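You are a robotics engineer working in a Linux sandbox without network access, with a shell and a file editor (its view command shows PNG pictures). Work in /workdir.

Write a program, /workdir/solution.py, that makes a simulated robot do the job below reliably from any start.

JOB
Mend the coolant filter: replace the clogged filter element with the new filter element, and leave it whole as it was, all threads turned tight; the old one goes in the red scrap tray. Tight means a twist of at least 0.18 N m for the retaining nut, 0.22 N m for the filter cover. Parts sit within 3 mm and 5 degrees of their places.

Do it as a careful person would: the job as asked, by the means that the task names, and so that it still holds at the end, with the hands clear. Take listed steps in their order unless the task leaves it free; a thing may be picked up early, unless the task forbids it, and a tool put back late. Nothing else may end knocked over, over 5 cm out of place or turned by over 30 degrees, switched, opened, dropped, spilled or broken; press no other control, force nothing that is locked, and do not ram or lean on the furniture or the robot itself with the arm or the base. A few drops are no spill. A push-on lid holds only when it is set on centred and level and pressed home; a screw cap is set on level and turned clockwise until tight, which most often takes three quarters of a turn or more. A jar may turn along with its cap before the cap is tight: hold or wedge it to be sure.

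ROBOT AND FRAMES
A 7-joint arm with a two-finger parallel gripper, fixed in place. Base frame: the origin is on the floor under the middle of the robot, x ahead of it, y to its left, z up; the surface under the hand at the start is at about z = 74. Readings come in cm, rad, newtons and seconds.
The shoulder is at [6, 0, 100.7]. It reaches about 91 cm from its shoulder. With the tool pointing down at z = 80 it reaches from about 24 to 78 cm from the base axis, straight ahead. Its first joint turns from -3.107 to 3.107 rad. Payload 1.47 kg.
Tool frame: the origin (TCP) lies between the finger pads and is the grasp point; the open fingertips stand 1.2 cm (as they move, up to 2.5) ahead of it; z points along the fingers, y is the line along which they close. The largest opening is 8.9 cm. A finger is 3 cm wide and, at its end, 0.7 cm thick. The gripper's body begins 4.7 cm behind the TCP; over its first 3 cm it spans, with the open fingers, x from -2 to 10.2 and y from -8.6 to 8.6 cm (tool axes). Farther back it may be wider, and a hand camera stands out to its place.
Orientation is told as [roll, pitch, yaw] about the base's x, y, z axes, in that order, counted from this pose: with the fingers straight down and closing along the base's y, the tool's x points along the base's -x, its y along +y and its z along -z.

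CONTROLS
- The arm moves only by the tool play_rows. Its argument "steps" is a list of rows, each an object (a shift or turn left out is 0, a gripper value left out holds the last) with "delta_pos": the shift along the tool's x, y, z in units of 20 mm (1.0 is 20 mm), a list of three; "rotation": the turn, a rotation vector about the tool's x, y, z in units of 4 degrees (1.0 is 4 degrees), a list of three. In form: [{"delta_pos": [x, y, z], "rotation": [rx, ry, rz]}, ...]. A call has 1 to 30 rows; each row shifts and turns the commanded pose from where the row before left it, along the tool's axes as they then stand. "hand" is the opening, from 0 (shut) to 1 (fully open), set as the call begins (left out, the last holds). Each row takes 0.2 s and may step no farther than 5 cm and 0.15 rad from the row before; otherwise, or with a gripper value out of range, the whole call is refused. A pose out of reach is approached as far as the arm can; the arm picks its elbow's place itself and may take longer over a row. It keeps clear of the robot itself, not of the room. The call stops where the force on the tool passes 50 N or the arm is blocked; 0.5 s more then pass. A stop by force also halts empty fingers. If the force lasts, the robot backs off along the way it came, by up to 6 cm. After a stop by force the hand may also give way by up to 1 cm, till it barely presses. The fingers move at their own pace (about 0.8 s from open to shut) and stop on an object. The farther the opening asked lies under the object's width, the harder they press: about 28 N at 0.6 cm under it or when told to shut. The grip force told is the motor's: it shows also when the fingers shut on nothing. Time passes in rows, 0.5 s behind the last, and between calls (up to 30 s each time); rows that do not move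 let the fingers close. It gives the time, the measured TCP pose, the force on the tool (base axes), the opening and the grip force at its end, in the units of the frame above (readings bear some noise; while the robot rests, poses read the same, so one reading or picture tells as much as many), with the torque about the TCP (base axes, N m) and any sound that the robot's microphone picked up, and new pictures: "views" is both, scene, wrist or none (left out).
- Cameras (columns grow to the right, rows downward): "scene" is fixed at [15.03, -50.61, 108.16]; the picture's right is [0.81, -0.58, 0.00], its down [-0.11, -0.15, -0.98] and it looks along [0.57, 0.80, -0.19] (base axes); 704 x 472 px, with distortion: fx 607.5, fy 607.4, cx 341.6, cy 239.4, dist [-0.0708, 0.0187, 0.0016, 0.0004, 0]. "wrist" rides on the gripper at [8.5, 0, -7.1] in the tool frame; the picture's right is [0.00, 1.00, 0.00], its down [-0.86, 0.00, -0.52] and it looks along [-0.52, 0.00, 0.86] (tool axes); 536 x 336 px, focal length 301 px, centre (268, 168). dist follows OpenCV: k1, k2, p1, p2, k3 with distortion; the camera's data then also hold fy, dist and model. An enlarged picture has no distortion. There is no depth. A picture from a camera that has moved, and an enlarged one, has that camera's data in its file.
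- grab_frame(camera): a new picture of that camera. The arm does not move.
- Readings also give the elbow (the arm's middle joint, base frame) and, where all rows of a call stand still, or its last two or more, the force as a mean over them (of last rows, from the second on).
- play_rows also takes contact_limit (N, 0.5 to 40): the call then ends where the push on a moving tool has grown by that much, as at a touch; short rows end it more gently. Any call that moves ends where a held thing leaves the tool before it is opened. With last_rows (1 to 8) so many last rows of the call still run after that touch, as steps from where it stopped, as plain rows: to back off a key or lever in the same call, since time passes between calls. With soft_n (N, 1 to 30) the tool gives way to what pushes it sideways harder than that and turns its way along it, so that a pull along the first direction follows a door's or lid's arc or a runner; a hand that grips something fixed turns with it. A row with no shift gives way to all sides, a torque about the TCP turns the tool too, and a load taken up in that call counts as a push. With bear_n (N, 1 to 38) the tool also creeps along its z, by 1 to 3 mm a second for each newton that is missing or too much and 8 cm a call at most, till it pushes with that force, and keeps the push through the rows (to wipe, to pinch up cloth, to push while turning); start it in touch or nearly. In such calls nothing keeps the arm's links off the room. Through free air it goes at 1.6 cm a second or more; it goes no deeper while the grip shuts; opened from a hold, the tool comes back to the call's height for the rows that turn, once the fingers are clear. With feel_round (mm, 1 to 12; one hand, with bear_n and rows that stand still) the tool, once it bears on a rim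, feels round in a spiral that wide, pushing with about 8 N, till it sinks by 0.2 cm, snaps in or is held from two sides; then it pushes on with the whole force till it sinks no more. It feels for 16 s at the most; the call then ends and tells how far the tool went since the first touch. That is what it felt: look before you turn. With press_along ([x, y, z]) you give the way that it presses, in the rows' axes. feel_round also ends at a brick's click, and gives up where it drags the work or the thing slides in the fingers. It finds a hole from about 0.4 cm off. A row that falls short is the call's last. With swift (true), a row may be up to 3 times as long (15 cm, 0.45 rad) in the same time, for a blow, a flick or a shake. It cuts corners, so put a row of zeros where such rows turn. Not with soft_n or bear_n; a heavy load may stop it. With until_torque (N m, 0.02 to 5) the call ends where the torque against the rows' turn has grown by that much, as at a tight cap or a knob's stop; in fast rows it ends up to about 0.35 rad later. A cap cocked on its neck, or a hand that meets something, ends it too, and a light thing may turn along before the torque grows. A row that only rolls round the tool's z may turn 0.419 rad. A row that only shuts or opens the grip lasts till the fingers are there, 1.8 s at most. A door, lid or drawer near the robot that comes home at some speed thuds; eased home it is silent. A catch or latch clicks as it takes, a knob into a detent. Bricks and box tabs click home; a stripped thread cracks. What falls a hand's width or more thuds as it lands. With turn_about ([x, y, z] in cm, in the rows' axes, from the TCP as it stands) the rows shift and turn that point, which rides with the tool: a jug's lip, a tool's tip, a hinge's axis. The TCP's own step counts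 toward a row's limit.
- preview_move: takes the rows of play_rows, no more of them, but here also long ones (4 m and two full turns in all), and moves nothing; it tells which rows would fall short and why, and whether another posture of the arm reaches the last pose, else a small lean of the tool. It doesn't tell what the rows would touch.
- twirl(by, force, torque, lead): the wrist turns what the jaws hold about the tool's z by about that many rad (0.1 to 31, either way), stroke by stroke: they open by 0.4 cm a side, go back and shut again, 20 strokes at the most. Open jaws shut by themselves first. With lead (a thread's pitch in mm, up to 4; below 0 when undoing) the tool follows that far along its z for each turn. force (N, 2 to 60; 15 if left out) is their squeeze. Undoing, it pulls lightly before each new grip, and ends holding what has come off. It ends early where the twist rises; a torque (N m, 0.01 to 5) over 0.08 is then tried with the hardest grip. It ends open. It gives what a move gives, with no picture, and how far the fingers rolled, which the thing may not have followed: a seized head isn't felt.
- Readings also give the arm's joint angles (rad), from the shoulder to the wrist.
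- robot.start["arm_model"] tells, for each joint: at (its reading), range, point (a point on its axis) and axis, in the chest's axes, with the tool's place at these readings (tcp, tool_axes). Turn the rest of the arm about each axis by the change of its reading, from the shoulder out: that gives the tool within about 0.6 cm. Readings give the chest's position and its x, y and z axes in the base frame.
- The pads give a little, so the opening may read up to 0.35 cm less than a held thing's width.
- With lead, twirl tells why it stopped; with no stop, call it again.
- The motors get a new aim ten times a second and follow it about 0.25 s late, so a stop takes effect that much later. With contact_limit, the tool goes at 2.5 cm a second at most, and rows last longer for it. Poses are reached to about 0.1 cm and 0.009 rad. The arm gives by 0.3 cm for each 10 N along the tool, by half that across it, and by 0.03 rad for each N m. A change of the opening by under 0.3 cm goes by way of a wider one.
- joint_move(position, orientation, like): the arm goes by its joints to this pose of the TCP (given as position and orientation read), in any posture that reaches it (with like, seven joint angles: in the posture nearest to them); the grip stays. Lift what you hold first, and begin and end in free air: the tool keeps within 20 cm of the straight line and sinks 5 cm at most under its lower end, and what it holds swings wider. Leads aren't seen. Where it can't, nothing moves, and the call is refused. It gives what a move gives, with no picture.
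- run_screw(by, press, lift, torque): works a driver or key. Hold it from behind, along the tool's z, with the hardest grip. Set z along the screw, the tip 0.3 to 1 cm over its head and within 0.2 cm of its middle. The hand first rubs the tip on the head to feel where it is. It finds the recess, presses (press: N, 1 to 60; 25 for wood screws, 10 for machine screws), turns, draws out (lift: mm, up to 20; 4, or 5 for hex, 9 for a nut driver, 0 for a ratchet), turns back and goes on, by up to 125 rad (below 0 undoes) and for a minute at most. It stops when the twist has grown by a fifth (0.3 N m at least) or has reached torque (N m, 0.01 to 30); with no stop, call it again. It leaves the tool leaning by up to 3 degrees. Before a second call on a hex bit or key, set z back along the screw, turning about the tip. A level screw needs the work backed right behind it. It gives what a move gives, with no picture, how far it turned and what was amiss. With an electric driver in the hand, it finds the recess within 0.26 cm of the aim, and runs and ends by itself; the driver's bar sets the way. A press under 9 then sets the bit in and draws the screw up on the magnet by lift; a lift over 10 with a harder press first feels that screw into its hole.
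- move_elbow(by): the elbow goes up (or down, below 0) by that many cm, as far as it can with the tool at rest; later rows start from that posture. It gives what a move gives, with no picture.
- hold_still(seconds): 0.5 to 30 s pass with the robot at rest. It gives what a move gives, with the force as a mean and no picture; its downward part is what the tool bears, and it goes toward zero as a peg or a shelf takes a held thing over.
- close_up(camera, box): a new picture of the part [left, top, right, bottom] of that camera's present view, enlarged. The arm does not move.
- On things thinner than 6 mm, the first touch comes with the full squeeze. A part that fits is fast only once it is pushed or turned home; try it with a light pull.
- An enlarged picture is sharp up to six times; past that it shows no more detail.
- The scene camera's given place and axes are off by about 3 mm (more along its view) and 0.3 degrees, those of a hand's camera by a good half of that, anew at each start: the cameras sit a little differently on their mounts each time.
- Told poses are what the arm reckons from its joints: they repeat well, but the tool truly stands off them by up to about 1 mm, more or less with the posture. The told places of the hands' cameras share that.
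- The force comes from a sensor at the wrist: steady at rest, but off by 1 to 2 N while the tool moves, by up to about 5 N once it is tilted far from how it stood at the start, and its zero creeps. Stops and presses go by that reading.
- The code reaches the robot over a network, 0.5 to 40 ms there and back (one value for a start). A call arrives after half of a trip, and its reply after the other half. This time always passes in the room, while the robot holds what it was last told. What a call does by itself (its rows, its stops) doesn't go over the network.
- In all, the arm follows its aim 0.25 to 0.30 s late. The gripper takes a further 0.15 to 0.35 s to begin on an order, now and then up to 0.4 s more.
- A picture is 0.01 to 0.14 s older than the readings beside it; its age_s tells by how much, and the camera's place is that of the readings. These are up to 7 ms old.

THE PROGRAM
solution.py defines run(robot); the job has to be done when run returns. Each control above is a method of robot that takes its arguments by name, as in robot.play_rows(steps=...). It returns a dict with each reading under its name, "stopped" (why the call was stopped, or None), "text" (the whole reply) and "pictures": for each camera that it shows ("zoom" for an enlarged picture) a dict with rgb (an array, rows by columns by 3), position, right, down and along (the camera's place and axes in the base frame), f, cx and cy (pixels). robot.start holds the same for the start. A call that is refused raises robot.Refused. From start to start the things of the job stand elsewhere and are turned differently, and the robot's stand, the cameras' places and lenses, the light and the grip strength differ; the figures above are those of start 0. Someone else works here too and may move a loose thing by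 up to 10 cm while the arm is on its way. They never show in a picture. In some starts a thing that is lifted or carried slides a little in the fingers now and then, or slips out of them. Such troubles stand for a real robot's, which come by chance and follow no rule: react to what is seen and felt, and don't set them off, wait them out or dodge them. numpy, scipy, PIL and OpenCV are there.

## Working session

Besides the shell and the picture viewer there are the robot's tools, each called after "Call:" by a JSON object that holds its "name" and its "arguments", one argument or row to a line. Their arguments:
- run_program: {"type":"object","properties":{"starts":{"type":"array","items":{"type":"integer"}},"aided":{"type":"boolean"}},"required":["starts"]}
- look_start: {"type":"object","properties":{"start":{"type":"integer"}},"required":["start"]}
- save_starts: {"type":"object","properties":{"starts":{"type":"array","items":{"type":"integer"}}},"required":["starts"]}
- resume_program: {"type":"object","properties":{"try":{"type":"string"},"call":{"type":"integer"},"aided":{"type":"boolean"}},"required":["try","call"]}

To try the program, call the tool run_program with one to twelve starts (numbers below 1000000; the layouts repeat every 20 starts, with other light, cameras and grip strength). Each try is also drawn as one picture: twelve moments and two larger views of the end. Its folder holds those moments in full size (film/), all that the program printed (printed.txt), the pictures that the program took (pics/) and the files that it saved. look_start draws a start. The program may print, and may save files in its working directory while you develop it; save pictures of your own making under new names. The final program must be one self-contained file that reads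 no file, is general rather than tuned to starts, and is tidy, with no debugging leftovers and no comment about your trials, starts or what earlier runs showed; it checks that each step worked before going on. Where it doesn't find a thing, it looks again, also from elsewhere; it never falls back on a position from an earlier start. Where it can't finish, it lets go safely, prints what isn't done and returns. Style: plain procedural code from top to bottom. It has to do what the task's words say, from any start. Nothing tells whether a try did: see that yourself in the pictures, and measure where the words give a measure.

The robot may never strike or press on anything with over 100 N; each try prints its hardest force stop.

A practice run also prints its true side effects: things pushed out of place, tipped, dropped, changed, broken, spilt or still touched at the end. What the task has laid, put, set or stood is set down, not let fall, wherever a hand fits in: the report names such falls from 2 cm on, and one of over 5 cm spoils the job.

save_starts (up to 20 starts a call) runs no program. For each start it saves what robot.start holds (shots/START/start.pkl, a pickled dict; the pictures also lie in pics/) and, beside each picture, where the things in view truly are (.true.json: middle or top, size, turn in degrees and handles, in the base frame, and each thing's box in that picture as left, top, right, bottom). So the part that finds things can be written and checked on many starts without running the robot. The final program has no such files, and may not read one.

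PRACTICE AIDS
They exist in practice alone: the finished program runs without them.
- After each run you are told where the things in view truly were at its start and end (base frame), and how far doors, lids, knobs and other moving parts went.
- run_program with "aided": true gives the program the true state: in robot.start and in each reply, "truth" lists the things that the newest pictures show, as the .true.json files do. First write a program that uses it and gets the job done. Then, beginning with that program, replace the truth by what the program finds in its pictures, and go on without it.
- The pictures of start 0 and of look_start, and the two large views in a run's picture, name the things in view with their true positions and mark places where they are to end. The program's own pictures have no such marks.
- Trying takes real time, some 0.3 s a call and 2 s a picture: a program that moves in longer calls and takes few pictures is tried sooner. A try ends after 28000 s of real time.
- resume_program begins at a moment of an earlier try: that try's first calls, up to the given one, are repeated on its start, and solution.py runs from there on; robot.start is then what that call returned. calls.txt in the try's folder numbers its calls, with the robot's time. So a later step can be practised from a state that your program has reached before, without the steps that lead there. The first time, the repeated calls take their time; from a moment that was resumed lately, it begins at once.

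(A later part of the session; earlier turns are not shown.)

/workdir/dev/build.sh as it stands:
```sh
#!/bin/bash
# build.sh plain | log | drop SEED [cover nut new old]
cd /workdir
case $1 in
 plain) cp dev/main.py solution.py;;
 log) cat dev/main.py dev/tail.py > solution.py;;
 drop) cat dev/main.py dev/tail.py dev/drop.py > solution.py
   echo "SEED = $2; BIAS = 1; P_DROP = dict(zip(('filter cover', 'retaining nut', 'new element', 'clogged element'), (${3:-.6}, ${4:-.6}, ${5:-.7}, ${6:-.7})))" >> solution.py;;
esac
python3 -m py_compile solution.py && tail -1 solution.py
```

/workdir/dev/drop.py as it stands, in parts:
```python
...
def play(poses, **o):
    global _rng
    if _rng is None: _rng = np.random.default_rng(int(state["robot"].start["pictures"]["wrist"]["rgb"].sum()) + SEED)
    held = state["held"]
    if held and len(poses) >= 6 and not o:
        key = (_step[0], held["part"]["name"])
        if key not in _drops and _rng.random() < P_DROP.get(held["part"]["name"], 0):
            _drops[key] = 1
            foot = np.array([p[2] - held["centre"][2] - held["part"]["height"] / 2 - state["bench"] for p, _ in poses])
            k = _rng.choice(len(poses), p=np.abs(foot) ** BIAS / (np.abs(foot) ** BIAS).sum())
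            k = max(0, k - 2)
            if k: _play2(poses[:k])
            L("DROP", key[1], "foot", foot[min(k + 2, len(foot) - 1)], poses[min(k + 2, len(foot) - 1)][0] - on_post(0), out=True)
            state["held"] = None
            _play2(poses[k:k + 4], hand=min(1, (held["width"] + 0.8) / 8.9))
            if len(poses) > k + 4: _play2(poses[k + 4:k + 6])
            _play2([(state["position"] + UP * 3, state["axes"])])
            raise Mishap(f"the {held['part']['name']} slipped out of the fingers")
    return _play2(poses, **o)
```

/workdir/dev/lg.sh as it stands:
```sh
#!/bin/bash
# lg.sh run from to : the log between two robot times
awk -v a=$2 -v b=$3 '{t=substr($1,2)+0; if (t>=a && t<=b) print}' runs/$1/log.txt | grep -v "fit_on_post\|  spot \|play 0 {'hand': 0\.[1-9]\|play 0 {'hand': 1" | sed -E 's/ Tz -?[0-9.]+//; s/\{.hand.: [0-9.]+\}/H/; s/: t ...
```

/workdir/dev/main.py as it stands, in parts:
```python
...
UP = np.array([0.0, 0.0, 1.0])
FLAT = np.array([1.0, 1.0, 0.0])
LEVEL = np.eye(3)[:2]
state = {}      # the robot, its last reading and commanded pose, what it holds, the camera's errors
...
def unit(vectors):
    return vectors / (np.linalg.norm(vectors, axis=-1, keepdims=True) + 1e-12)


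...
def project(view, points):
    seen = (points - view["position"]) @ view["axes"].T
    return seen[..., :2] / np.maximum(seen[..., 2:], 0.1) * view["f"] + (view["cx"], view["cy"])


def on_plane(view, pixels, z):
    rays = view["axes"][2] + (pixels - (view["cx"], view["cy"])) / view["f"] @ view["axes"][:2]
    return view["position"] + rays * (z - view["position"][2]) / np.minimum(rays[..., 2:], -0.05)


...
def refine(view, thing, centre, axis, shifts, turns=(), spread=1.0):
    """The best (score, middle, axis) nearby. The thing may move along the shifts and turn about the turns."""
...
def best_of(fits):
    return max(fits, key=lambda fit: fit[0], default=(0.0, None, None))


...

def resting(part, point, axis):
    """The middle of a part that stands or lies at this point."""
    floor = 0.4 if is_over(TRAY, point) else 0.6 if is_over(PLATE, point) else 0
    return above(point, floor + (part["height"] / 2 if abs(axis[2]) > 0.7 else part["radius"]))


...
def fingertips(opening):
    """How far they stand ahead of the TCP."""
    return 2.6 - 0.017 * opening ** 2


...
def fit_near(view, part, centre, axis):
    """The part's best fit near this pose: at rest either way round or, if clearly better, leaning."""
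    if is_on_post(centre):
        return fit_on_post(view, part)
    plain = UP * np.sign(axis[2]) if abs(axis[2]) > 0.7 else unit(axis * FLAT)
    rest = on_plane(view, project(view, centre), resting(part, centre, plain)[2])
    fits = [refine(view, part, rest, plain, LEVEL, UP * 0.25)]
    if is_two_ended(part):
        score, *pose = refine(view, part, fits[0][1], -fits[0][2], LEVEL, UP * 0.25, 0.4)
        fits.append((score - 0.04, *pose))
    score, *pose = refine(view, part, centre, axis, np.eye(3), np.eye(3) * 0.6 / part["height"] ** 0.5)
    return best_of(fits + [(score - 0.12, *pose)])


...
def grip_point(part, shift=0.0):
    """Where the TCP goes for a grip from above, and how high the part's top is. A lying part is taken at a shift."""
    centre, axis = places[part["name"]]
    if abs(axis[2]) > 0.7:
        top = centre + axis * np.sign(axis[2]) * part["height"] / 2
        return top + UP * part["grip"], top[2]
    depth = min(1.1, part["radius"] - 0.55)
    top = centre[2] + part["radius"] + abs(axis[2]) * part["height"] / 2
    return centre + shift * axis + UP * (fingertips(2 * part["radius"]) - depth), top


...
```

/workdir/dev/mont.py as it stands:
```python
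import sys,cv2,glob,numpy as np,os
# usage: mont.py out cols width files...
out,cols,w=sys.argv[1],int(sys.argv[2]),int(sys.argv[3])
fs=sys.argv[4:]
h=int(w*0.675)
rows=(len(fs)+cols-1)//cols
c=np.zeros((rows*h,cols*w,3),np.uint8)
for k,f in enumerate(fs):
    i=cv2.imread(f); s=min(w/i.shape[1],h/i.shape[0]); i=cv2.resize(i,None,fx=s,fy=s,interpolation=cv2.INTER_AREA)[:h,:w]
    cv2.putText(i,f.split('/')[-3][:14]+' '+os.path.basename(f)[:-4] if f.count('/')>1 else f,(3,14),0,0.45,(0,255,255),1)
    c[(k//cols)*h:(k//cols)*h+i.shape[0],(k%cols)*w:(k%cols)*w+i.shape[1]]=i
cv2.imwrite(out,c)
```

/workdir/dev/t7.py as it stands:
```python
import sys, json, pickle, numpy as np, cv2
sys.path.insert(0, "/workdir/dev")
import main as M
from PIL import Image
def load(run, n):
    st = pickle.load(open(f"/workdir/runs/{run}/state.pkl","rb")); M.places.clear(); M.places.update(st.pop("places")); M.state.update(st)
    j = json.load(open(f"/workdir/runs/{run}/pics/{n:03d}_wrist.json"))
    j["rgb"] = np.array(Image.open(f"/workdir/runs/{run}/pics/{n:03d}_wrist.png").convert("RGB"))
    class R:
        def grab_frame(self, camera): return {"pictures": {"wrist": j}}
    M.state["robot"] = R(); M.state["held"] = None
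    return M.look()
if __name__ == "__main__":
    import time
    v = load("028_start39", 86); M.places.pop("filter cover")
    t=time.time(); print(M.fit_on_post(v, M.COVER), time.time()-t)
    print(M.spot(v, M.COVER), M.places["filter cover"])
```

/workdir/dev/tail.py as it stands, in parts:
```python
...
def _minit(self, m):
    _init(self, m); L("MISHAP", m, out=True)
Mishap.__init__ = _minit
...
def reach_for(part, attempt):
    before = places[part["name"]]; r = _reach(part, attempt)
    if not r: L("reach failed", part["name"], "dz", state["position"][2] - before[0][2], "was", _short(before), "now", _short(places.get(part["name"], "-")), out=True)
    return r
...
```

Call:
{"name": "run_program", "arguments": {
  "starts": [30,33,38,39]
}}

```text
start 30: the program ran to its end; ended at 1220 s after 807 calls; force stops 0; side effects: filter old on the floor; filter old was dropped, not set down; picture: runs/030_start30/film.png
truly, at the start (base frame, cm): filter element middle [59.9, 46.3, 77.6], turned 161.0 degrees; retaining nut middle [50.9, 43.8, 86.1], turned -45.0 degrees; filter cover middle [50.9, 43.8, 83.5], turned -45.0 degrees; clogged filter element middle [50.9, 43.8, 81.6], turned -45.0 degrees; red scrap tray top [31.8, 64.3, 74.4], turned -45.0 degrees
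truly, at the end (base frame, cm): filter element middle [59.9, 46.3, 77.6], turned 161.0 degrees; retaining nut middle [41.7, 32.8, 74.9], turned 79.0 degrees; filter cover middle [59.9, 26.8, 79.5], turned 3.0 degrees; red scrap tray top [31.7, 64.5, 74.4], turned -45.0 degrees; scrap tray middle [31.7, 64.5, 75.7], turned -45.0 degrees
[217] DROP retaining nut foot 13.75 [-2.85 -3.48 16.66]
[220] MISHAP the retaining nut slipped out of the fingers
[300] MISHAP the retaining nut slipped out of the fingers
[351] DROP clogged element foot 9.79 [-4.35  4.82 16.14]
[355] MISHAP the clogged element slipped out of the fingers
[465] MISHAP the clogged element is nowhere to be seen
[576] MISHAP the clogged element is nowhere to be seen
[682] MISHAP the clogged element is nowhere to be seen
[790] MISHAP the clogged element is nowhere to be seen
[893] MISHAP the clogged element is nowhere to be seen
[1003] MISHAP the clogged element is nowhere to be seen
[1107] MISHAP the clogged element is nowhere to be seen
[1215] MISHAP the clogged element is nowhere to be seen
Stopped: the clogged element is nowhere to be seen. Not done: put the clogged element in the scrap tray; fit the new element; screw the nut tight; screw the cover tight.

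start 33: the program ran to its end; ended at 701 s after 387 calls; force stops 0; side effects: none; picture: runs/030_start33/film.png
truly, at the start (base frame, cm): filter element middle [47.3, 24.8, 77.6], turned 84.0 degrees; retaining nut middle [54.4, 40.3, 86.1], turned -45.0 degrees; filter cover middle [54.4, 40.3, 83.5], turned -45.0 degrees; clogged filter element middle [54.4, 40.3, 81.6], turned -45.0 degrees; red scrap tray top [35.4, 60.8, 74.4], turned -45.0 degrees
truly, at the end (base frame, cm): filter element middle [54.5, 40.3, 81.6], turned 91.0 degrees; retaining nut middle [54.4, 40.3, 86.1], turned 65.0 degrees; filter cover middle [54.4, 40.3, 83.5], turned -29.0 degrees; clogged filter element middle [34.4, 62.1, 76.4], turned -168.0 degrees; red scrap tray top [34.4, 62.1, 74.4], turned -41.0 degrees; leaflet middle [70.6, 56.8, 87.3], turned -38.0 degrees; scrap tray middle [34.4, 62.1, 75.7], turned -41.0 degrees
[238] DROP clogged element foot 11.76 [-3.64  4.03 18.19]
[242] MISHAP the clogged element slipped out of the fingers
[338] DROP retaining nut foot 3.85 [-9.   -2.91  6.81]
[341] MISHAP the retaining nut slipped out of the fingers
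[509] DROP filter cover foot 17.01 [ 2.00e-02 -5.00e-02  2.69e+01]
[512] MISHAP the filter cover slipped out of the fingers

start 38: the program ran to its end; ended at 1327 s after 878 calls; force stops 0; side effects: none; picture: runs/030_start38/film.png
truly, at the start (base frame, cm): filter element middle [49.5, -13.1, 77.6], turned 25.0 degrees; retaining nut middle [57.0, 5.0, 86.1], turned -90.0 degrees; filter cover middle [57.0, 5.0, 83.5], turned -90.0 degrees; clogged filter element middle [57.0, 5.0, 81.6], turned -90.0 degrees; red scrap tray top [58.0, 33.0, 74.4], turned -90.0 degrees
truly, at the end (base frame, cm): filter element middle [54.4, -4.7, 76.5], turned 1.0 degrees; retaining nut middle [43.8, 6.1, 74.9], turned 121.0 degrees; filter cover middle [64.1, -11.9, 79.5], turned 129.0 degrees; clogged filter element middle [58.0, 33.0, 76.4], turned -152.0 degrees; red scrap tray top [58.0, 33.0, 74.4], turned -90.0 degrees; leaflet middle [85.3, -3.7, 87.3], turned -88.0 degrees
0.04  0.89  0.46])
[1024] reach failed new element dz 9.6 was ([54.19 -2.72 75.09],[-0.04  0.89  0.46]) now ([54.5  -4.31 76.11],[-0.09  0.96  0.25])
[1037] reach failed new element dz 2.5 was ([54.5  -4.31 76.11],[-0.09  0.96  0.25]) now ([54.46 -3.26 75.35],[-0.1   0.9   0.42])
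[1042] reach failed new element dz 7.12 was ([54.46 -3.26 75.35],[-0.1   0.9   0.42]) now ([54.41 -4.96 76.87],[-0.09  0.99  0.12])
[1043] MISHAP the new element cannot be gripped
[1058] reach failed new element dz 1.05 was ([54.41 -4.96 76.87],[-0.09  0.99  0.12]) now -
[1082] reach failed new element dz 3.87 was ([54.56 -4.64 76.  ],[-0.08  1.    0.  ]) now ([53.81 -2.76 75.14],[-0.03  0.89  0.46])
[1088] reach failed new element dz 9.6 was ([53.81 -2.76 75.14],[-0.03  0.89  0.46]) now ([54.45 -4.33 76.16],[-0.11  0.96  0.25])
[1100] reach failed new element dz 3.05 was ([54.45 -4.33 76.16],[-0.11  0.96  0.25]) now ([53.95 -3.19 75.33],[-0.05  0.9   0.42])
[1112] reach failed new element dz 0.74 was ([53.95 -3.19 75.33],[-0.05  0.9   0.42]) now -
[1140] reach failed new element dz 1.52 was ([54.46 -4.8  76.  ],[-0.07  1.    0.  ]) now -
[1167] reach failed new element dz 1.74 was ([54.46 -4.67 76.  ],[-0.06  1.    0.  ]) now -
[1195] reach failed new element dz 1.32 was ([54.58 -4.68 76.  ],[-0.06  1.    0.  ]) now -
[1198] MISHAP the new element cannot be gripped
[1221] reach failed new element dz 3.95 was ([54.63 -4.69 76.  ],[-0.06  1.    0.  ]) now ([54.2 -2.8 75.1],[-0.05  0.89  0.45])
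[1226] reach failed new element dz 9.62 was ([54.2 -2.8 75.1],[-0.05  0.89  0.45]) now ([54.51 -4.28 76.18],[-0.09  0.96  0.26])
[1238] reach failed new element dz 2.93 was ([54.51 -4.28 76.18],[-0.09  0.96  0.26]) now ([54.15 -3.16 75.27],[-0.03  0.91  0.42])
[1252] reach failed new element dz 0.94 was ([54.15 -3.16 75.27],[-0.03  0.91  0.42]) now -
[1275] reach failed new element dz 3.79 was ([54.53 -4.77 76.  ],[-0.05  1.    0.  ]) now ([54.16 -2.89 75.17],[-0.06  0.9   0.44])
[1289] reach failed new element dz 1.0 was ([54.16 -2.89 75.17],[-0.06  0.9   0.44]) now -
[1312] reach failed new element dz 3.82 was ([54.51 -4.76 76.  ],[-0.06  1.    0.  ]) now ([54.15 -2.84 75.13],[-0.06  0.89  0.44])
[1317] reach failed new element dz 9.62 was ([54.15 -2.84 75.13],[-0.06  0.89  0.44]) now ([54.42 -4.19 76.  ],[-0.09  0.95  0.31])
[1321] MISHAP the new element cannot be gripped
Stopped: the new element cannot be gripped. Not done: fit the new element; screw the nut tight; screw the cover tight.

start 39: the program ran to its end; ended at 708 s after 389 calls; force stops 0; side effects: none; picture: runs/030_start39/film.png
truly, at the start (base frame, cm): filter element middle [71.6, -8.6, 77.6], turned 18.0 degrees; retaining nut middle [62.0, -5.0, 86.1], turned -90.0 degrees; filter cover middle [62.0, -5.0, 83.5], turned -90.0 degrees; clogged filter element middle [62.0, -5.0, 81.6], turned -90.0 degrees; red scrap tray top [63.0, 23.0, 74.4], turned -90.0 degrees
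truly, at the end (base frame, cm): filter element middle [62.0, -5.0, 81.6], turned 20.0 degrees; retaining nut middle [62.0, -5.0, 86.1], turned 136.0 degrees; filter cover middle [62.0, -5.0, 83.5], turned -116.0 degrees; clogged filter element middle [63.1, 22.8, 78.0], turned -80.0 degrees; red scrap tray top [63.0, 23.0, 74.4], turned -90.0 degrees; leaflet middle [85.7, -16.2, 87.3], turned -90.0 degrees; scrap tray middle [63.0, 23.0, 75.7], turned -90.0 degrees
[107] DROP filter cover foot 16.3 [-0.2  -3.81 26.12]
[110] MISHAP the filter cover slipped out of the fingers
[131] MISHAP the arm was held up
[261] DROP retaining nut foot 8.49 [-7.57  0.58 11.49]
[264] MISHAP the retaining nut slipped out of the fingers
[365] DROP clogged element foot 13.87 [ 0.04  4.35 20.3 ]
[368] MISHAP the clogged element slipped out of the fingers
```

```bash
cd /workdir; grep "DROP\|MISHAP\|reach failed" runs/030_start38/log.txt | head -14 | cut -c1-170; T=$(grep "DROP new" runs/030_start38/log.txt | head -1 | sed -E 's/\[([0-9]+)\].*/\1/'); dev/lg.sh 030_start38 $((T+4)) $((T+62)) | cut -c1-150 | head -50
```

```text
[110] DROP filter cover foot 12.2 [ 2.58 -6.27 22.07]
[113] MISHAP the filter cover slipped out of the fingers
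[302] DROP retaining nut foot 13.73 [-3.96  0.3  16.71]
[305] MISHAP the retaining nut slipped out of the fingers
[351] DROP clogged element foot 6.4 [ 0.66 14.08 12.82]
[355] MISHAP the clogged element slipped out of the fingers
[412] DROP new element foot 13.49 [-1.71 -4.18 19.95]
[415] MISHAP the new element slipped out of the fingers
[441] reach failed new element dz 3.8 was ([54.46 -4.97 76.  ],[-0.06  1.    0.  ]) now ([53.82 -2.83 75.17],[-0.03  0.89  0.46])
[446] reach failed new element dz 9.61 was ([53.82 -2.83 75.17],[-0.03  0.89  0.46]) now ([54.42 -4.23 76.09],[-0.11  0.96  0.25])
[459] reach failed new element dz 3.11 was ([54.42 -4.23 76.09],[-0.11  0.96  0.25]) now ([53.94 -3.13 75.29],[-0.04  0.9   0.44])
[465] reach failed new element dz 6.93 was ([53.94 -3.13 75.29],[-0.04  0.9   0.44]) now ([54.14 -3.72 76.  ],[-0.11  0.99  0.  ])
[479] reach failed new element dz 1.34 was ([54.14 -3.72 76.  ],[-0.11  0.99  0.  ]) now -
[501] reach failed new element dz 3.87 was ([54.56 -4.67 76.  ],[-0.06  1.    0.  ]) now ([54.2  -2.79 75.12],[-0.03  0.89  0.46])
[417] play 2 -> 57.13 4.99 100.13 F -0.7 0.0 -0.3 op 6.6 
[418] play 1 -> 57.13 4.95 100.17 F -0.4 0.2 0.1 op 6.6 
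[418] > slide_on new element
[418] > bring_over_post new element
[418] > find new element
[420] play 2 -> 57.15 5.02 104.41 F -0.3 0.0 0.0 op 8.87 
[421] play J [ 57.01 4.98 104.38] -> 56.97 4.95 104.36 F -0.3 0.6 0.0 op 8.87 
[423] play 4 -> 50.58 9.81 103.9 F -0.5 0.1 -0.4 op 8.87 
[423] search v31 new element (0.42,[54.46 -4.97 76. ],[-0.06 1. 0. ])
[423] fit_near v31 new element [54.46 -4.97 76. ] [-0.06 1. 0. ] = (0.42,[54.46 -4.96 76. ],[-0.06 1. 0. ])
[423] choose_grip new element 0 = (-1.51,-1.35,4.0)
[431] play J [ 50.62 9.79 104. ] -> 50.65 9.79 104.02 F -0.6 -0.3 0.6 op 6.39 
[435] play 13 -> 54.53 -6.36 86.21 F -0.1 0.1 0.1 op 6.39 
[435] fit_near v32 new element [54.46 -4.97 76. ] [-0.06 1. 0. ] = (0.45,[54.49 -3.71 75.57],[-0.1 0.93 0.35])
[435] search v32 new element (0.31,[54.48 -3.97 76. ],[-0.07 1. 0. ])
[438] play 1 -> 54.61 -5.02 86.26 F 0.2 0.2 0.1 op 6.39 
[441] play 13 {'cl': 2.5} -> 54.57 -5.0 79.72 F 0.1 0.5 0.1 op 6.39 
[441] fit_near v33 new element [54.49 -3.71 75.57] [-0.1 0.93 0.35] = (0.31,[53.82 -2.83 75.17],[-0.03 0.89 0.46])
[441] search v33 new element (0.28,[54.04 -3.36 76. ],[-0.12 0.99 0. ])
[441] reach_for new element 0 = None
[441] reach failed new element dz 3.8 was ([54.46 -4.97 76. ],[-0.06 1. 0. ]) now ([53.82 -2.83 75.17],[-0.03 0.89 0.46])
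[445] play 2 -> 54.6 -4.95 85.79 F 0.1 0.2 0.3 op 6.39 
[445] choose_grip new element 1 = (-1.54,-1.35,4.0)
[446] play 1 -> 53.86 -3.99 84.79 F -0.5 0.5 -0.1 op 6.39 
[446] fit_near v34 new element [53.82 -2.83 75.17] [-0.03 0.89 0.46] = (0.5,[54.42 -4.23 76.09],[-0.11 0.96 0.25])
[446] reach_for new element 1 = None
[446] reach failed new element dz 9.61 was ([53.82 -2.83 75.17],[-0.03 0.89 0.46]) now ([54.42 -4.23 76.09],[-0.11 0.96 0.25])
[447] play 2 -> 53.85 -4.01 90.77 F 0.0 0.3 -0.2 op 6.36 
[447] choose_grip new element 2 = (-1.46,-1.35,4.0)
[449] play J [53.85 -4.03 90.78] -> 53.86 -4.04 90.73 F -0.3 0.1 0.0 op 6.39 
[450] play 3 -> 54.53 -5.51 85.96 F -0.3 0.5 -0.3 op 6.39 
[450] fit_near v35 new element [54.42 -4.23 76.09] [-0.11 0.96 0.25] = (0.45,[54.38 -4. 75.72],[-0.09 0.95 0.31])
[451] play 1 -> 54.46 -5.27 85.93 F -0.4 0.4 -0.1 op 6.39 
[454] play 10 {'cl': 2.5} -> 54.52 -5.29 81.23 F 0.0 0.2 0.2 op 6.39 
[454] fit_near v36 new element [54.38 -4. 75.72] [-0.09 0.95 0.31] = (0.34,[53.94 -3.13 75.29],[-0.04 0.9 0.44])
[454] search v36 new element (0.29,[54.41 -3.57 76. ],[-0.06 1. 0. ])
[458] play 1 -> 53.94 -4.37 81.24 F -0.1 -0.1 0.5 op 6.39 
[459] play 11 {'cl': 2.5} -> 54.02 -4.37 79.2 F -1.2 -0.1 1.6 op 6.39 st 7 
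[459] reach_for new element 2 = None
[459] reach failed new element dz 3.11 was ([54.42 -4.23 76.09],[-0.11 0.96 0.25]) now ([53.94 -3.13 75.29],[-0.04 0.9 0.44])
[460] play 2 -> 53.84 -4.34 85.15 F -0.3 0.3 0.4 op 6.39 
[460] choose_grip new element 3 = (-1.53,-1.35,4.0)
[462] play 1 -> 53.92 -4.35 84.95 F -0.4 -0.3 0.5 op 6.39 
[462] fit_near v37 new element [53.94 -3.13 75.29] [-0.04 0.9 0.44] = (0.46,[54.54 -3.98 75.88],[-0.11 0.91 0.39])
[463] play 1 -> 54.65 -5.18 84.91 F -0.3 0.5 0.1 op 6.39 
[465] play 6 {'cl': 2.5} -> 54.61 -5.17 82.17 F -0.3 0.0 0.1 op 6.39 
[465] fit_near v38 new element [54.54 -3.98 75.88] [-0.11 0.91 0.39] = (0.34,[54.14 -3.72 76. ],[-0.11 0.99 0. ])
[465] search v38 new element (0.34,[54.15 -3.72 76. ],[-0.12 0.99 0. ])
[465] reach_for new element 3 = None
[465] reach failed new element dz 6.93 was ([53.94 -3.13 75.29],[-0.04 0.9 0.44]) now ([54.14 -3.72 76. ],[-0.11 0.99 0. ])
```

```bash
cd /workdir; python3 dev/mont.py dev/m.png 2 536 $(ls runs/030_start38/pics/*_wrist.png | sed -n 33,36p); ls runs/030_start38/pics/*_wrist.png | sed -n 33,36p
```

```text
runs/030_start38/pics/304_wrist.png
runs/030_start38/pics/308_wrist.png
runs/030_start38/pics/312_wrist.png
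runs/030_start38/pics/316_wrist.png
```

View /workdir/dev/m.png

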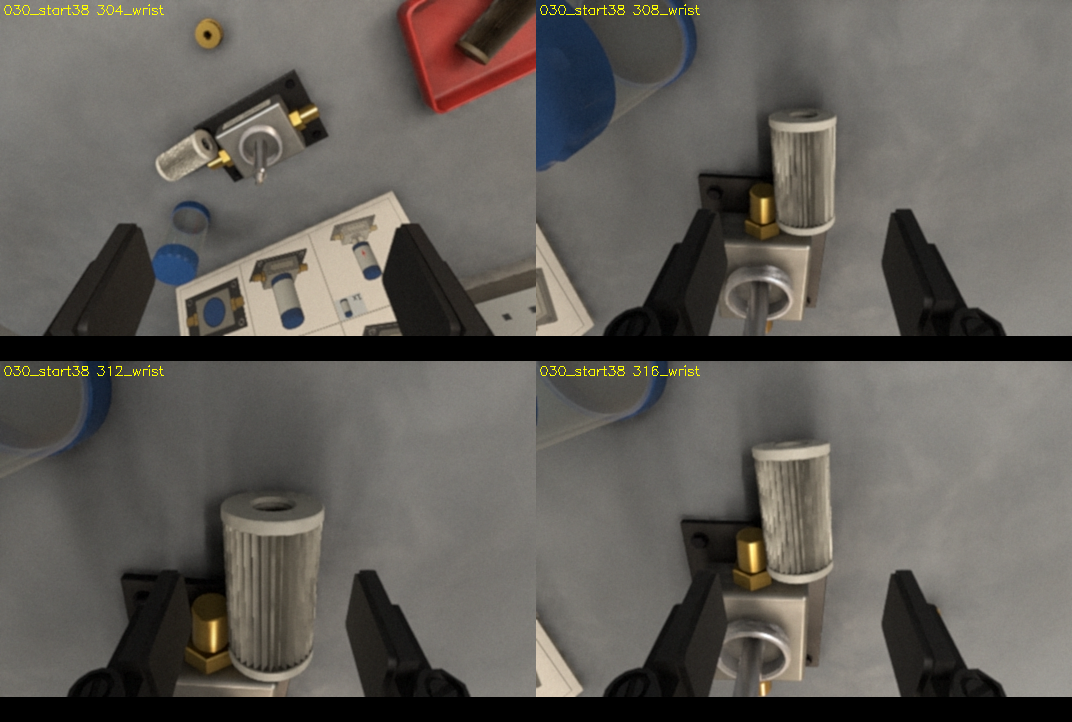

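```bash
cd /workdir; python3 - <<'EOF'
s = open("dev/main.py").read()
def rep(a, b):
    global s
    assert s.count(a) == 1, (s.count(a), a)
    s = s.replace(a, b)
rep('''def resting(part, point, axis):''', '''def depth(part, axis):
    """From the part's middle down to its lowest point."""
    return abs(axis[2]) * part["height"] / 2 + np.linalg.norm(axis * FLAT) * part["radius"]


def resting(part, point, axis):''')
rep('''    """The part's best fit near this pose: at rest either way round or, if clearly better, leaning."""''',
'''    """The part's best fit near this pose: at rest either way round or, if clearly better, propped up or leaning."""''')
rep('''    score, *pose = refine(view, part, centre, axis, np.eye(3), np.eye(3) * 0.6 / part["height"] ** 0.5)
    return best_of(fits + [(score - 0.12, *pose)])
''','''    _, rest, plain = best_of(fits)
    for slope in (-0.35, -0.15, 0.15, 0.35) if abs(plain[2]) < 0.7 else ():
        sloping = unit(plain + UP * slope)
        propped = on_plane(view, project(view, rest), state["bench"] + depth(part, sloping))
        score, *pose = refine(view, part, propped, sloping, LEVEL, UP * 0.25, 0.5)
        fits.append((score - 0.05, *pose))
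    score, centre, axis = refine(view, part, centre, axis, np.eye(3), np.eye(3) * 0.6 / part["height"] ** 0.5)
    sunk = max(state["bench"] + depth(part, axis) - centre[2] - 0.2, 0)
    return best_of(fits + [(score - 0.12 - 0.3 * sunk, centre, axis)])
''')
rep('''    depth = min(1.1, part["radius"] - 0.55)
    top = centre[2] + part["radius"] + abs(axis[2]) * part["height"] / 2
    return centre + shift * axis + UP * (fingertips(2 * part["radius"]) - depth), top
''','''    past_middle = min(1.1, part["radius"] - 0.55)
    return centre + shift * axis + UP * (fingertips(2 * part["radius"]) - past_middle), centre[2] + depth(part, axis)
''')
open("dev/main.py","w").write(s)
EOF
cat > dev/t8.py <<'EOF'
from t7 import *
np.set_printoptions(precision=2, suppress=True)
c, a = np.array([54.46,-4.97,76.]), np.array([-0.06,1,0])
import time
for n in (304,308,312,316):
    v = load("030_start38", n); t=time.time()
    s, c, a = M.fit_near(v, M.NEW, c, a); print(n, round(s,2), c, a, round(time.time()-t,2))
EOF
python3 dev/t8.py
```

```text
304 0.42 [54.47 -4.95 76.  ] [-0.06  1.    0.  ] 0.17
308 0.49 [54.35 -4.65 76.52] [-0.08  0.99  0.15] 0.2
312 0.36 [54.39 -4.82 76.7 ] [-0.09  0.99  0.14] 0.22
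316 0.55 [54.31 -4.61 76.52] [-0.08  0.99  0.15] 0.21
```

```bash
cd /workdir; sed -i 's/_short(places.get(part\["name"\], "-")), out=True)/_short(places.get(part["name"], "-")))/' dev/tail.py; sed -i 's/ - on_post(0), out=True)/ - on_post(0))/' dev/drop.py; sed -i 's/L("MISHAP", m, out=True)/L("MISHAP", m)/' dev/tail.py
cat > dev/ev.sh <<'EOF'
#!/bin/bash
# ev.sh RUN : drops and mishaps of each start
for d in /workdir/runs/$1_start*; do echo -n "$(basename $d): "; grep "DROP\|MISHAP\|reach failed\|> draw_nearer\|> quarter" $d/log.txt | sed -E 's/(reach failed).*/rf/; s/ foot ([0-9]+).*/@\1/; s/MISHAP the //; s/filter |retaining |element//g; s/ out of the fingers//; s/> (quarter|draw).*/\1/' | awk '{k=$0; sub(/^\[[0-9]+\] /,"",k); if (k==p) {n++} else {if (n) printf "x%d ", n+1; n=0; printf "%s; ", $0}; p=k}' | cut -c1-${2:-600}; echo; done
EOF
chmod +x dev/ev.sh; dev/build.sh drop 1
```

```text
SEED = 1; BIAS = 1; P_DROP = dict(zip(('filter cover', 'retaining nut', 'new element', 'clogged element'), (.6, .6, .7, .7)))
```

Call:
{"name": "run_program", "arguments": {
  "starts": [40,41,42,43,44,45,46,47,48,49]
}}

```text
start 40: the program ran to its end; ended at 918 s after 593 calls; force stops 0; side effects: none; picture: runs/031_start40/film.png
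truly, at the start (base frame, cm): filter element middle [67.7, -5.9, 77.6], turned -109.0 degrees; retaining nut middle [62.0, 5.0, 86.1], turned -90.0 degrees; filter cover middle [62.0, 5.0, 83.5], turned -90.0 degrees; clogged filter element middle [62.0, 5.0, 81.6], turned -90.0 degrees; red scrap tray top [63.0, 33.0, 74.4], turned -90.0 degrees
truly, at the end (base frame, cm): filter element middle [67.7, -5.9, 77.6], turned -109.0 degrees; retaining nut middle [55.5, 2.8, 74.9], turned -3.0 degrees; filter cover middle [57.0, -14.0, 79.5], turned -118.0 degrees; clogged filter element middle [62.0, 5.0, 81.6], turned -90.0 degrees; red scrap tray top [63.0, 33.0, 74.4], turned -90.0 degrees; leaflet middle [91.2, 7.8, 87.3], turned -92.0 degrees; scrap tray middle [63.0, 33.0, 75.7], turned -90.0 degrees
Stopped: the retaining nut cannot be gripped. Not done: take the nut off; put the clogged element in the scrap tray; fit the new element; screw the nut tight; screw the cover tight.

start 41: the program ran to its end; ended at 1486 s after 986 calls; force stops 0; side effects: filter nut on the floor; picture: runs/031_start41/film.png
truly, at the start (base frame, cm): filter element middle [45.5, -13.7, 77.6], turned -73.0 degrees; retaining nut middle [57.0, 5.0, 86.1], turned -90.0 degrees; filter cover middle [57.0, 5.0, 83.5], turned -90.0 degrees; clogged filter element middle [57.0, 5.0, 81.6], turned -90.0 degrees; red scrap tray top [58.0, 33.0, 74.4], turned -90.0 degrees
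truly, at the end (base frame, cm): filter element middle [45.5, -13.7, 77.6], turned -73.0 degrees; filter cover middle [59.9, -14.0, 79.5], turned -44.0 degrees; clogged filter element middle [57.0, 5.1, 81.6], turned -100.0 degrees; red scrap tray top [58.0, 33.0, 74.4], turned -90.0 degrees; leaflet middle [83.4, 1.3, 87.3], turned -103.0 degrees
Stopped: the retaining nut cannot be gripped. Not done: take the nut off; put the clogged element in the scrap tray; fit the new element; screw the nut tight; screw the cover tight.

start 42: the program ran to its end; ended at 759 s after 429 calls; force stops 0; side effects: none; picture: runs/031_start42/film.png
truly, at the start (base frame, cm): filter element middle [66.2, 11.7, 77.6], turned 175.0 degrees; retaining nut middle [57.0, 10.0, 86.1], turned -90.0 degrees; filter cover middle [57.0, 10.0, 83.5], turned -90.0 degrees; clogged filter element middle [57.0, 10.0, 81.6], turned -90.0 degrees; red scrap tray top [58.0, 38.0, 74.4], turned -90.0 degrees
truly, at the end (base frame, cm): filter element middle [57.0, 10.0, 81.6], turned -147.0 degrees; retaining nut middle [57.0, 10.0, 86.1], turned 26.0 degrees; filter cover middle [57.0, 10.0, 83.5], turned 132.0 degrees; clogged filter element middle [57.4, 38.6, 76.4], turned -147.0 degrees; red scrap tray top [58.0, 38.3, 74.4], turned -89.0 degrees; leaflet middle [80.7, 6.2, 87.3], turned -91.0 degrees; scrap tray middle [58.0, 38.3, 75.7], turned -89.0 degrees

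start 43: the program ran to its end; ended at 984 s after 599 calls; force stops 0; side effects: none; picture: runs/031_start43/film.png
truly, at the start (base frame, cm): filter element middle [54.3, -8.6, 77.6], turned 134.0 degrees; retaining nut middle [62.0, 0.0, 86.1], turned -90.0 degrees; filter cover middle [62.0, 0.0, 83.5], turned -90.0 degrees; clogged filter element middle [62.0, 0.0, 81.6], turned -90.0 degrees; red scrap tray top [63.0, 28.0, 74.4], turned -90.0 degrees
truly, at the end (base frame, cm): filter element middle [62.0, 0.0, 81.6], turned 144.0 degrees; retaining nut middle [62.0, 0.0, 86.1], turned -98.0 degrees; filter cover middle [62.0, 0.0, 83.5], turned 30.0 degrees; clogged filter element middle [63.2, 27.9, 78.0], turned -64.0 degrees; red scrap tray top [63.0, 28.0, 74.4], turned -90.0 degrees; leaflet middle [89.7, 3.7, 87.3], turned -100.0 degrees; scrap tray middle [63.0, 28.0, 75.7], turned -90.0 degrees

start 44: the program ran to its end; ended at 406 s after 258 calls; force stops 0; side effects: none; picture: runs/031_start44/film.png
truly, at the start (base frame, cm): filter element middle [44.1, -5.6, 77.6], turned -171.0 degrees; retaining nut middle [57.0, 0.0, 86.1], turned -90.0 degrees; filter cover middle [57.0, 0.0, 83.5], turned -90.0 degrees; clogged filter element middle [57.0, 0.0, 81.6], turned -90.0 degrees; red scrap tray top [58.0, 28.0, 74.4], turned -90.0 degrees; scrap tray middle [58.0, 28.0, 75.7], turned -90.0 degrees
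truly, at the end (base frame, cm): filter element middle [38.9, 3.7, 76.0], turned 59.0 degrees; retaining nut middle [68.1, 1.1, 74.9], turned 25.0 degrees; filter cover middle [56.0, -19.0, 79.5], turned -44.0 degrees; clogged filter element middle [58.1, 28.3, 78.0], turned 84.0 degrees; red scrap tray top [58.0, 28.0, 74.4], turned -90.0 degrees
Stopped: it found no way there; nothing moved. Not done: fit the new element; screw the nut tight; screw the cover tight.

start 45: the program ran to its end; ended at 754 s after 554 calls; force stops 0; side effects: none; picture: runs/031_start45/film.png
truly, at the start (base frame, cm): filter element middle [54.0, -20.4, 77.6], turned 163.0 degrees; retaining nut middle [57.0, -10.0, 86.1], turned -90.0 degrees; filter cover middle [57.0, -10.0, 83.5], turned -90.0 degrees; clogged filter element middle [57.0, -10.0, 81.6], turned -90.0 degrees; red scrap tray top [58.0, 18.0, 74.4], turned -90.0 degrees
truly, at the end (base frame, cm): filter element middle [54.0, -20.4, 77.6], turned 163.0 degrees; retaining nut middle [58.6, 8.1, 75.4], turned 49.0 degrees; filter cover middle [58.0, -33.1, 79.5], turned -49.0 degrees; clogged filter element middle [57.0, -10.0, 81.6], turned -84.0 degrees; red scrap tray top [59.1, 18.3, 74.4], turned -86.0 degrees; scrap tray middle [59.1, 18.3, 75.7], turned -86.0 degrees; leaflet middle [85.5, -4.3, 87.3], turned -86.0 degrees
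Stopped: the retaining nut cannot be gripped. Not done: take the nut off; put the clogged element in the scrap tray; fit the new element; screw the nut tight; screw the cover tight.

start 46: the program ran to its end; ended at 919 s after 533 calls; force stops 0; side effects: none; picture: runs/031_start46/film.png
truly, at the start (base frame, cm): filter element middle [50.3, -17.0, 77.6], turned -80.0 degrees; retaining nut middle [62.0, 0.0, 86.1], turned -90.0 degrees; filter cover middle [62.0, 0.0, 83.5], turned -90.0 degrees; clogged filter element middle [62.0, 0.0, 81.6], turned -90.0 degrees; red scrap tray top [63.0, 28.0, 74.4], turned -90.0 degrees
truly, at the end (base frame, cm): filter element middle [62.0, 0.0, 81.6], turned -71.0 degrees; retaining nut middle [62.0, 0.0, 86.1], turned 61.0 degrees; filter cover middle [62.0, 0.0, 83.5], turned -5.0 degrees; clogged filter element middle [63.1, 28.1, 76.4], turned -30.0 degrees; red scrap tray top [63.0, 28.2, 74.4], turned -90.0 degrees; leaflet middle [81.6, -8.9, 87.3], turned -77.0 degrees; scrap tray middle [63.0, 28.2, 75.7], turned -90.0 degrees

start 47: the program ran to its end; ended at 1782 s after 1049 calls; force stops 0; side effects: none; picture: runs/031_start47/film.png
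truly, at the start (base frame, cm): filter element middle [49.8, -27.7, 77.6], turned 45.0 degrees; retaining nut middle [57.0, 0.0, 86.1], turned -90.0 degrees; filter cover middle [57.0, 0.0, 83.5], turned -90.0 degrees; clogged filter element middle [57.0, 0.0, 81.6], turned -90.0 degrees; red scrap tray top [58.0, 28.0, 74.4], turned -90.0 degrees; scrap tray middle [58.0, 28.0, 75.7], turned -90.0 degrees
truly, at the end (base frame, cm): filter element middle [57.0, 0.0, 81.6], turned -177.0 degrees; retaining nut middle [57.0, 0.0, 86.1], turned -30.0 degrees; filter cover middle [75.1, -54.4, 77.0], turned 99.0 degrees; clogged filter element middle [57.4, 28.6, 76.4], turned 153.0 degrees
Stopped: the filter cover cannot be gripped. Not done: screw the cover tight.

start 48: the program ran to its end; ended at 1032 s after 554 calls; force stops 1, the hardest at 54 N; side effects: none; picture: runs/031_start48/film.png
truly, at the start (base frame, cm): filter element middle [23.5, -48.2, 77.6], turned 158.0 degrees; retaining nut middle [47.4, -40.3, 86.1], turned -135.0 degrees; filter cover middle [47.4, -40.3, 83.5], turned -135.0 degrees; clogged filter element middle [47.4, -40.3, 81.6], turned -135.0 degrees; red scrap tray top [67.9, -21.2, 74.4], turned -135.0 degrees; scrap tray middle [67.9, -21.2, 75.7], turned -135.0 degrees
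truly, at the end (base frame, cm): filter element middle [23.5, -48.2, 77.6], turned 158.0 degrees; retaining nut middle [47.4, -40.3, 86.1], turned -135.0 degrees; filter cover middle [36.3, -69.9, 77.0], turned -38.0 degrees; clogged filter element middle [47.4, -40.3, 81.6], turned -135.0 degrees; red scrap tray top [67.9, -21.2, 74.4], turned -135.0 degrees; leaflet middle [66.9, -54.2, 87.3], turned -126.0 degrees
Stopped: the filter cover cannot be gripped. Not done: take the cover off; take the nut off; put the clogged element in the scrap tray; fit the new element; screw the nut tight; screw the cover tight.

start 49: the program ran to its end; ended at 692 s after 396 calls; force stops 0; side effects: none; picture: runs/031_start49/film.png
truly, at the start (base frame, cm): filter element middle [65.7, -13.4, 77.6], turned 47.0 degrees; retaining nut middle [57.0, 0.0, 86.1], turned -90.0 degrees; filter cover middle [57.0, 0.0, 83.5], turned -90.0 degrees; clogged filter element middle [57.0, 0.0, 81.6], turned -90.0 degrees; red scrap tray top [58.0, 28.0, 74.4], turned -90.0 degrees; scrap tray middle [58.0, 28.0, 75.7], turned -90.0 degrees
truly, at the end (base frame, cm): filter element middle [57.0, 0.1, 81.6], turned 59.0 degrees; retaining nut middle [57.0, 0.0, 86.1], turned -109.0 degrees; filter cover middle [57.0, 0.0, 83.5], turned -35.0 degrees; clogged filter element middle [58.3, 27.9, 78.0], turned -62.0 degrees; red scrap tray top [58.0, 28.0, 74.4], turned -90.0 degrees; leaflet middle [83.0, 10.2, 87.3], turned -95.0 degrees; scrap tray middle [58.0, 28.0, 75.7], turned -90.0 degrees
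```

```bash
cd /workdir; dev/ev.sh 031
```

```text
031_start40: [222] DROP nut@6; [225] nut slipped; [249] rf; x8 [336] nut cannot be gripped; [345] rf; x8 [418] nut cannot be gripped; [434] rf; x8 [506] nut cannot be gripped; [522] rf; x8 [579] nut cannot be gripped; [595] rf; x8 [667] nut cannot be gripped; [684] rf; x8 [749] nut cannot be gripped; [759] rf; x8 [831] nut cannot be gripped; [847] rf; x8 [912] nut cannot be gripped; 

031_start41: [204] DROP nut@13; [208] nut slipped; [313] rf; x7 [390] nut cannot be gripped; [400] rf; x7 [548] nut cannot be gripped; [577] rf; x6 [783] nut cannot be gripped; [819] rf; x8 [927] nut cannot be gripped; [937] rf; x7 [1058] nut cannot be gripped; [1082] rf; x8 [1154] nut cannot be gripped; [1171] rf; x8 [1312] nut cannot be gripped; [1357] rf; x6 [1479] nut cannot be gripped; 

031_start42: [107] DROP cover@16; [110] cover slipped; [134] cover sticks on the filter; [157] arm was held up; [314] DROP clogged @9; [317] clogged  slipped; [370] DROP new @13; [373] new  slipped; [402] quarter; [496] DROP nut@7; [500] nut slipped; 

031_start43: [103] DROP cover@16; [106] cover slipped; [131] cover sticks on the filter; [261] DROP nut@10; [264] nut slipped; [286] quarter; [290] nut slipped; [315] quarter; [338] nut slipped; [366] quarter; x2 [558] DROP nut@15; [561] nut slipped; [592] quarter; x3 [727] nut slipped; 

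031_start44: [208] DROP nut@10; [211] nut slipped; [265] DROP clogged @7; [268] clogged  slipped; [320] DROP new @15; [322] new  slipped; [350] quarter; [352] new  slipped; [383] quarter; [387] new  slipped; 

031_start45: [207] nut slipped; [234] DROP nut@10; [238] nut slipped; [255] rf; x8 [318] nut cannot be gripped; [328] rf; x8 [378] nut cannot be gripped; [389] rf; x8 [438] nut cannot be gripped; [449] rf; x8 [506] nut cannot be gripped; [522] rf; x8 [584] nut cannot be gripped; [594] rf; x8 [669] nut cannot be gripped; [679] rf; x8 [747] nut cannot be gripped; 

031_start46: [105] DROP cover@14; [109] cover slipped; [137] quarter; [297] DROP nut@8; [300] nut slipped; [348] DROP clogged @6; [351] clogged  slipped; [398] rf; [416] DROP new @14; [418] new  slipped; [489] quarter; [735] DROP cover@6; [738] cover slipped; [764] quarter; 

031_start47: [208] DROP nut@12; [211] nut slipped; [233] quarter; [315] DROP clogged @11; [318] clogged  slipped; [343] rf; x8 [427] clogged  cannot be gripped; [440] rf; [501] DROP new @4; [505] new  slipped; [574] DROP nut@15; [576] nut slipped; [755] DROP cover@11; [758] cover slipped; [831] draw; x8 [940] cover cannot be gripped; [951] draw; x8 [1059] cover cannot be gripped; [1070] draw; x8 [1178] cover cannot be gripped; [1188] draw; x8 [1295] cover cannot be gripped; [1305] draw; x8 [1417] cover cannot be gripped; [1427] draw; x8 [1537] cover cannot be gripped; [1547] draw; x8 [1658] cover cannot be

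031_start48: [110] DROP cover@16; [114] cover slipped; [136] rf; [145] arm was held up; [151] rf; [160] draw; x7 [263] cover cannot be gripped; [274] draw; x8 [390] cover cannot be gripped; [400] draw; x8 [514] cover cannot be gripped; [524] draw; x8 [638] cover cannot be gripped; [648] draw; x8 [765] cover cannot be gripped; [776] draw; x8 [897] cover cannot be gripped; [908] draw; x8 [1026] cover cannot be gripped; 

031_start49: [109] DROP cover@14; [112] cover slipped; [138] quarter; [294] DROP nut@14; [297] nut slipped; [321] quarter; 
```

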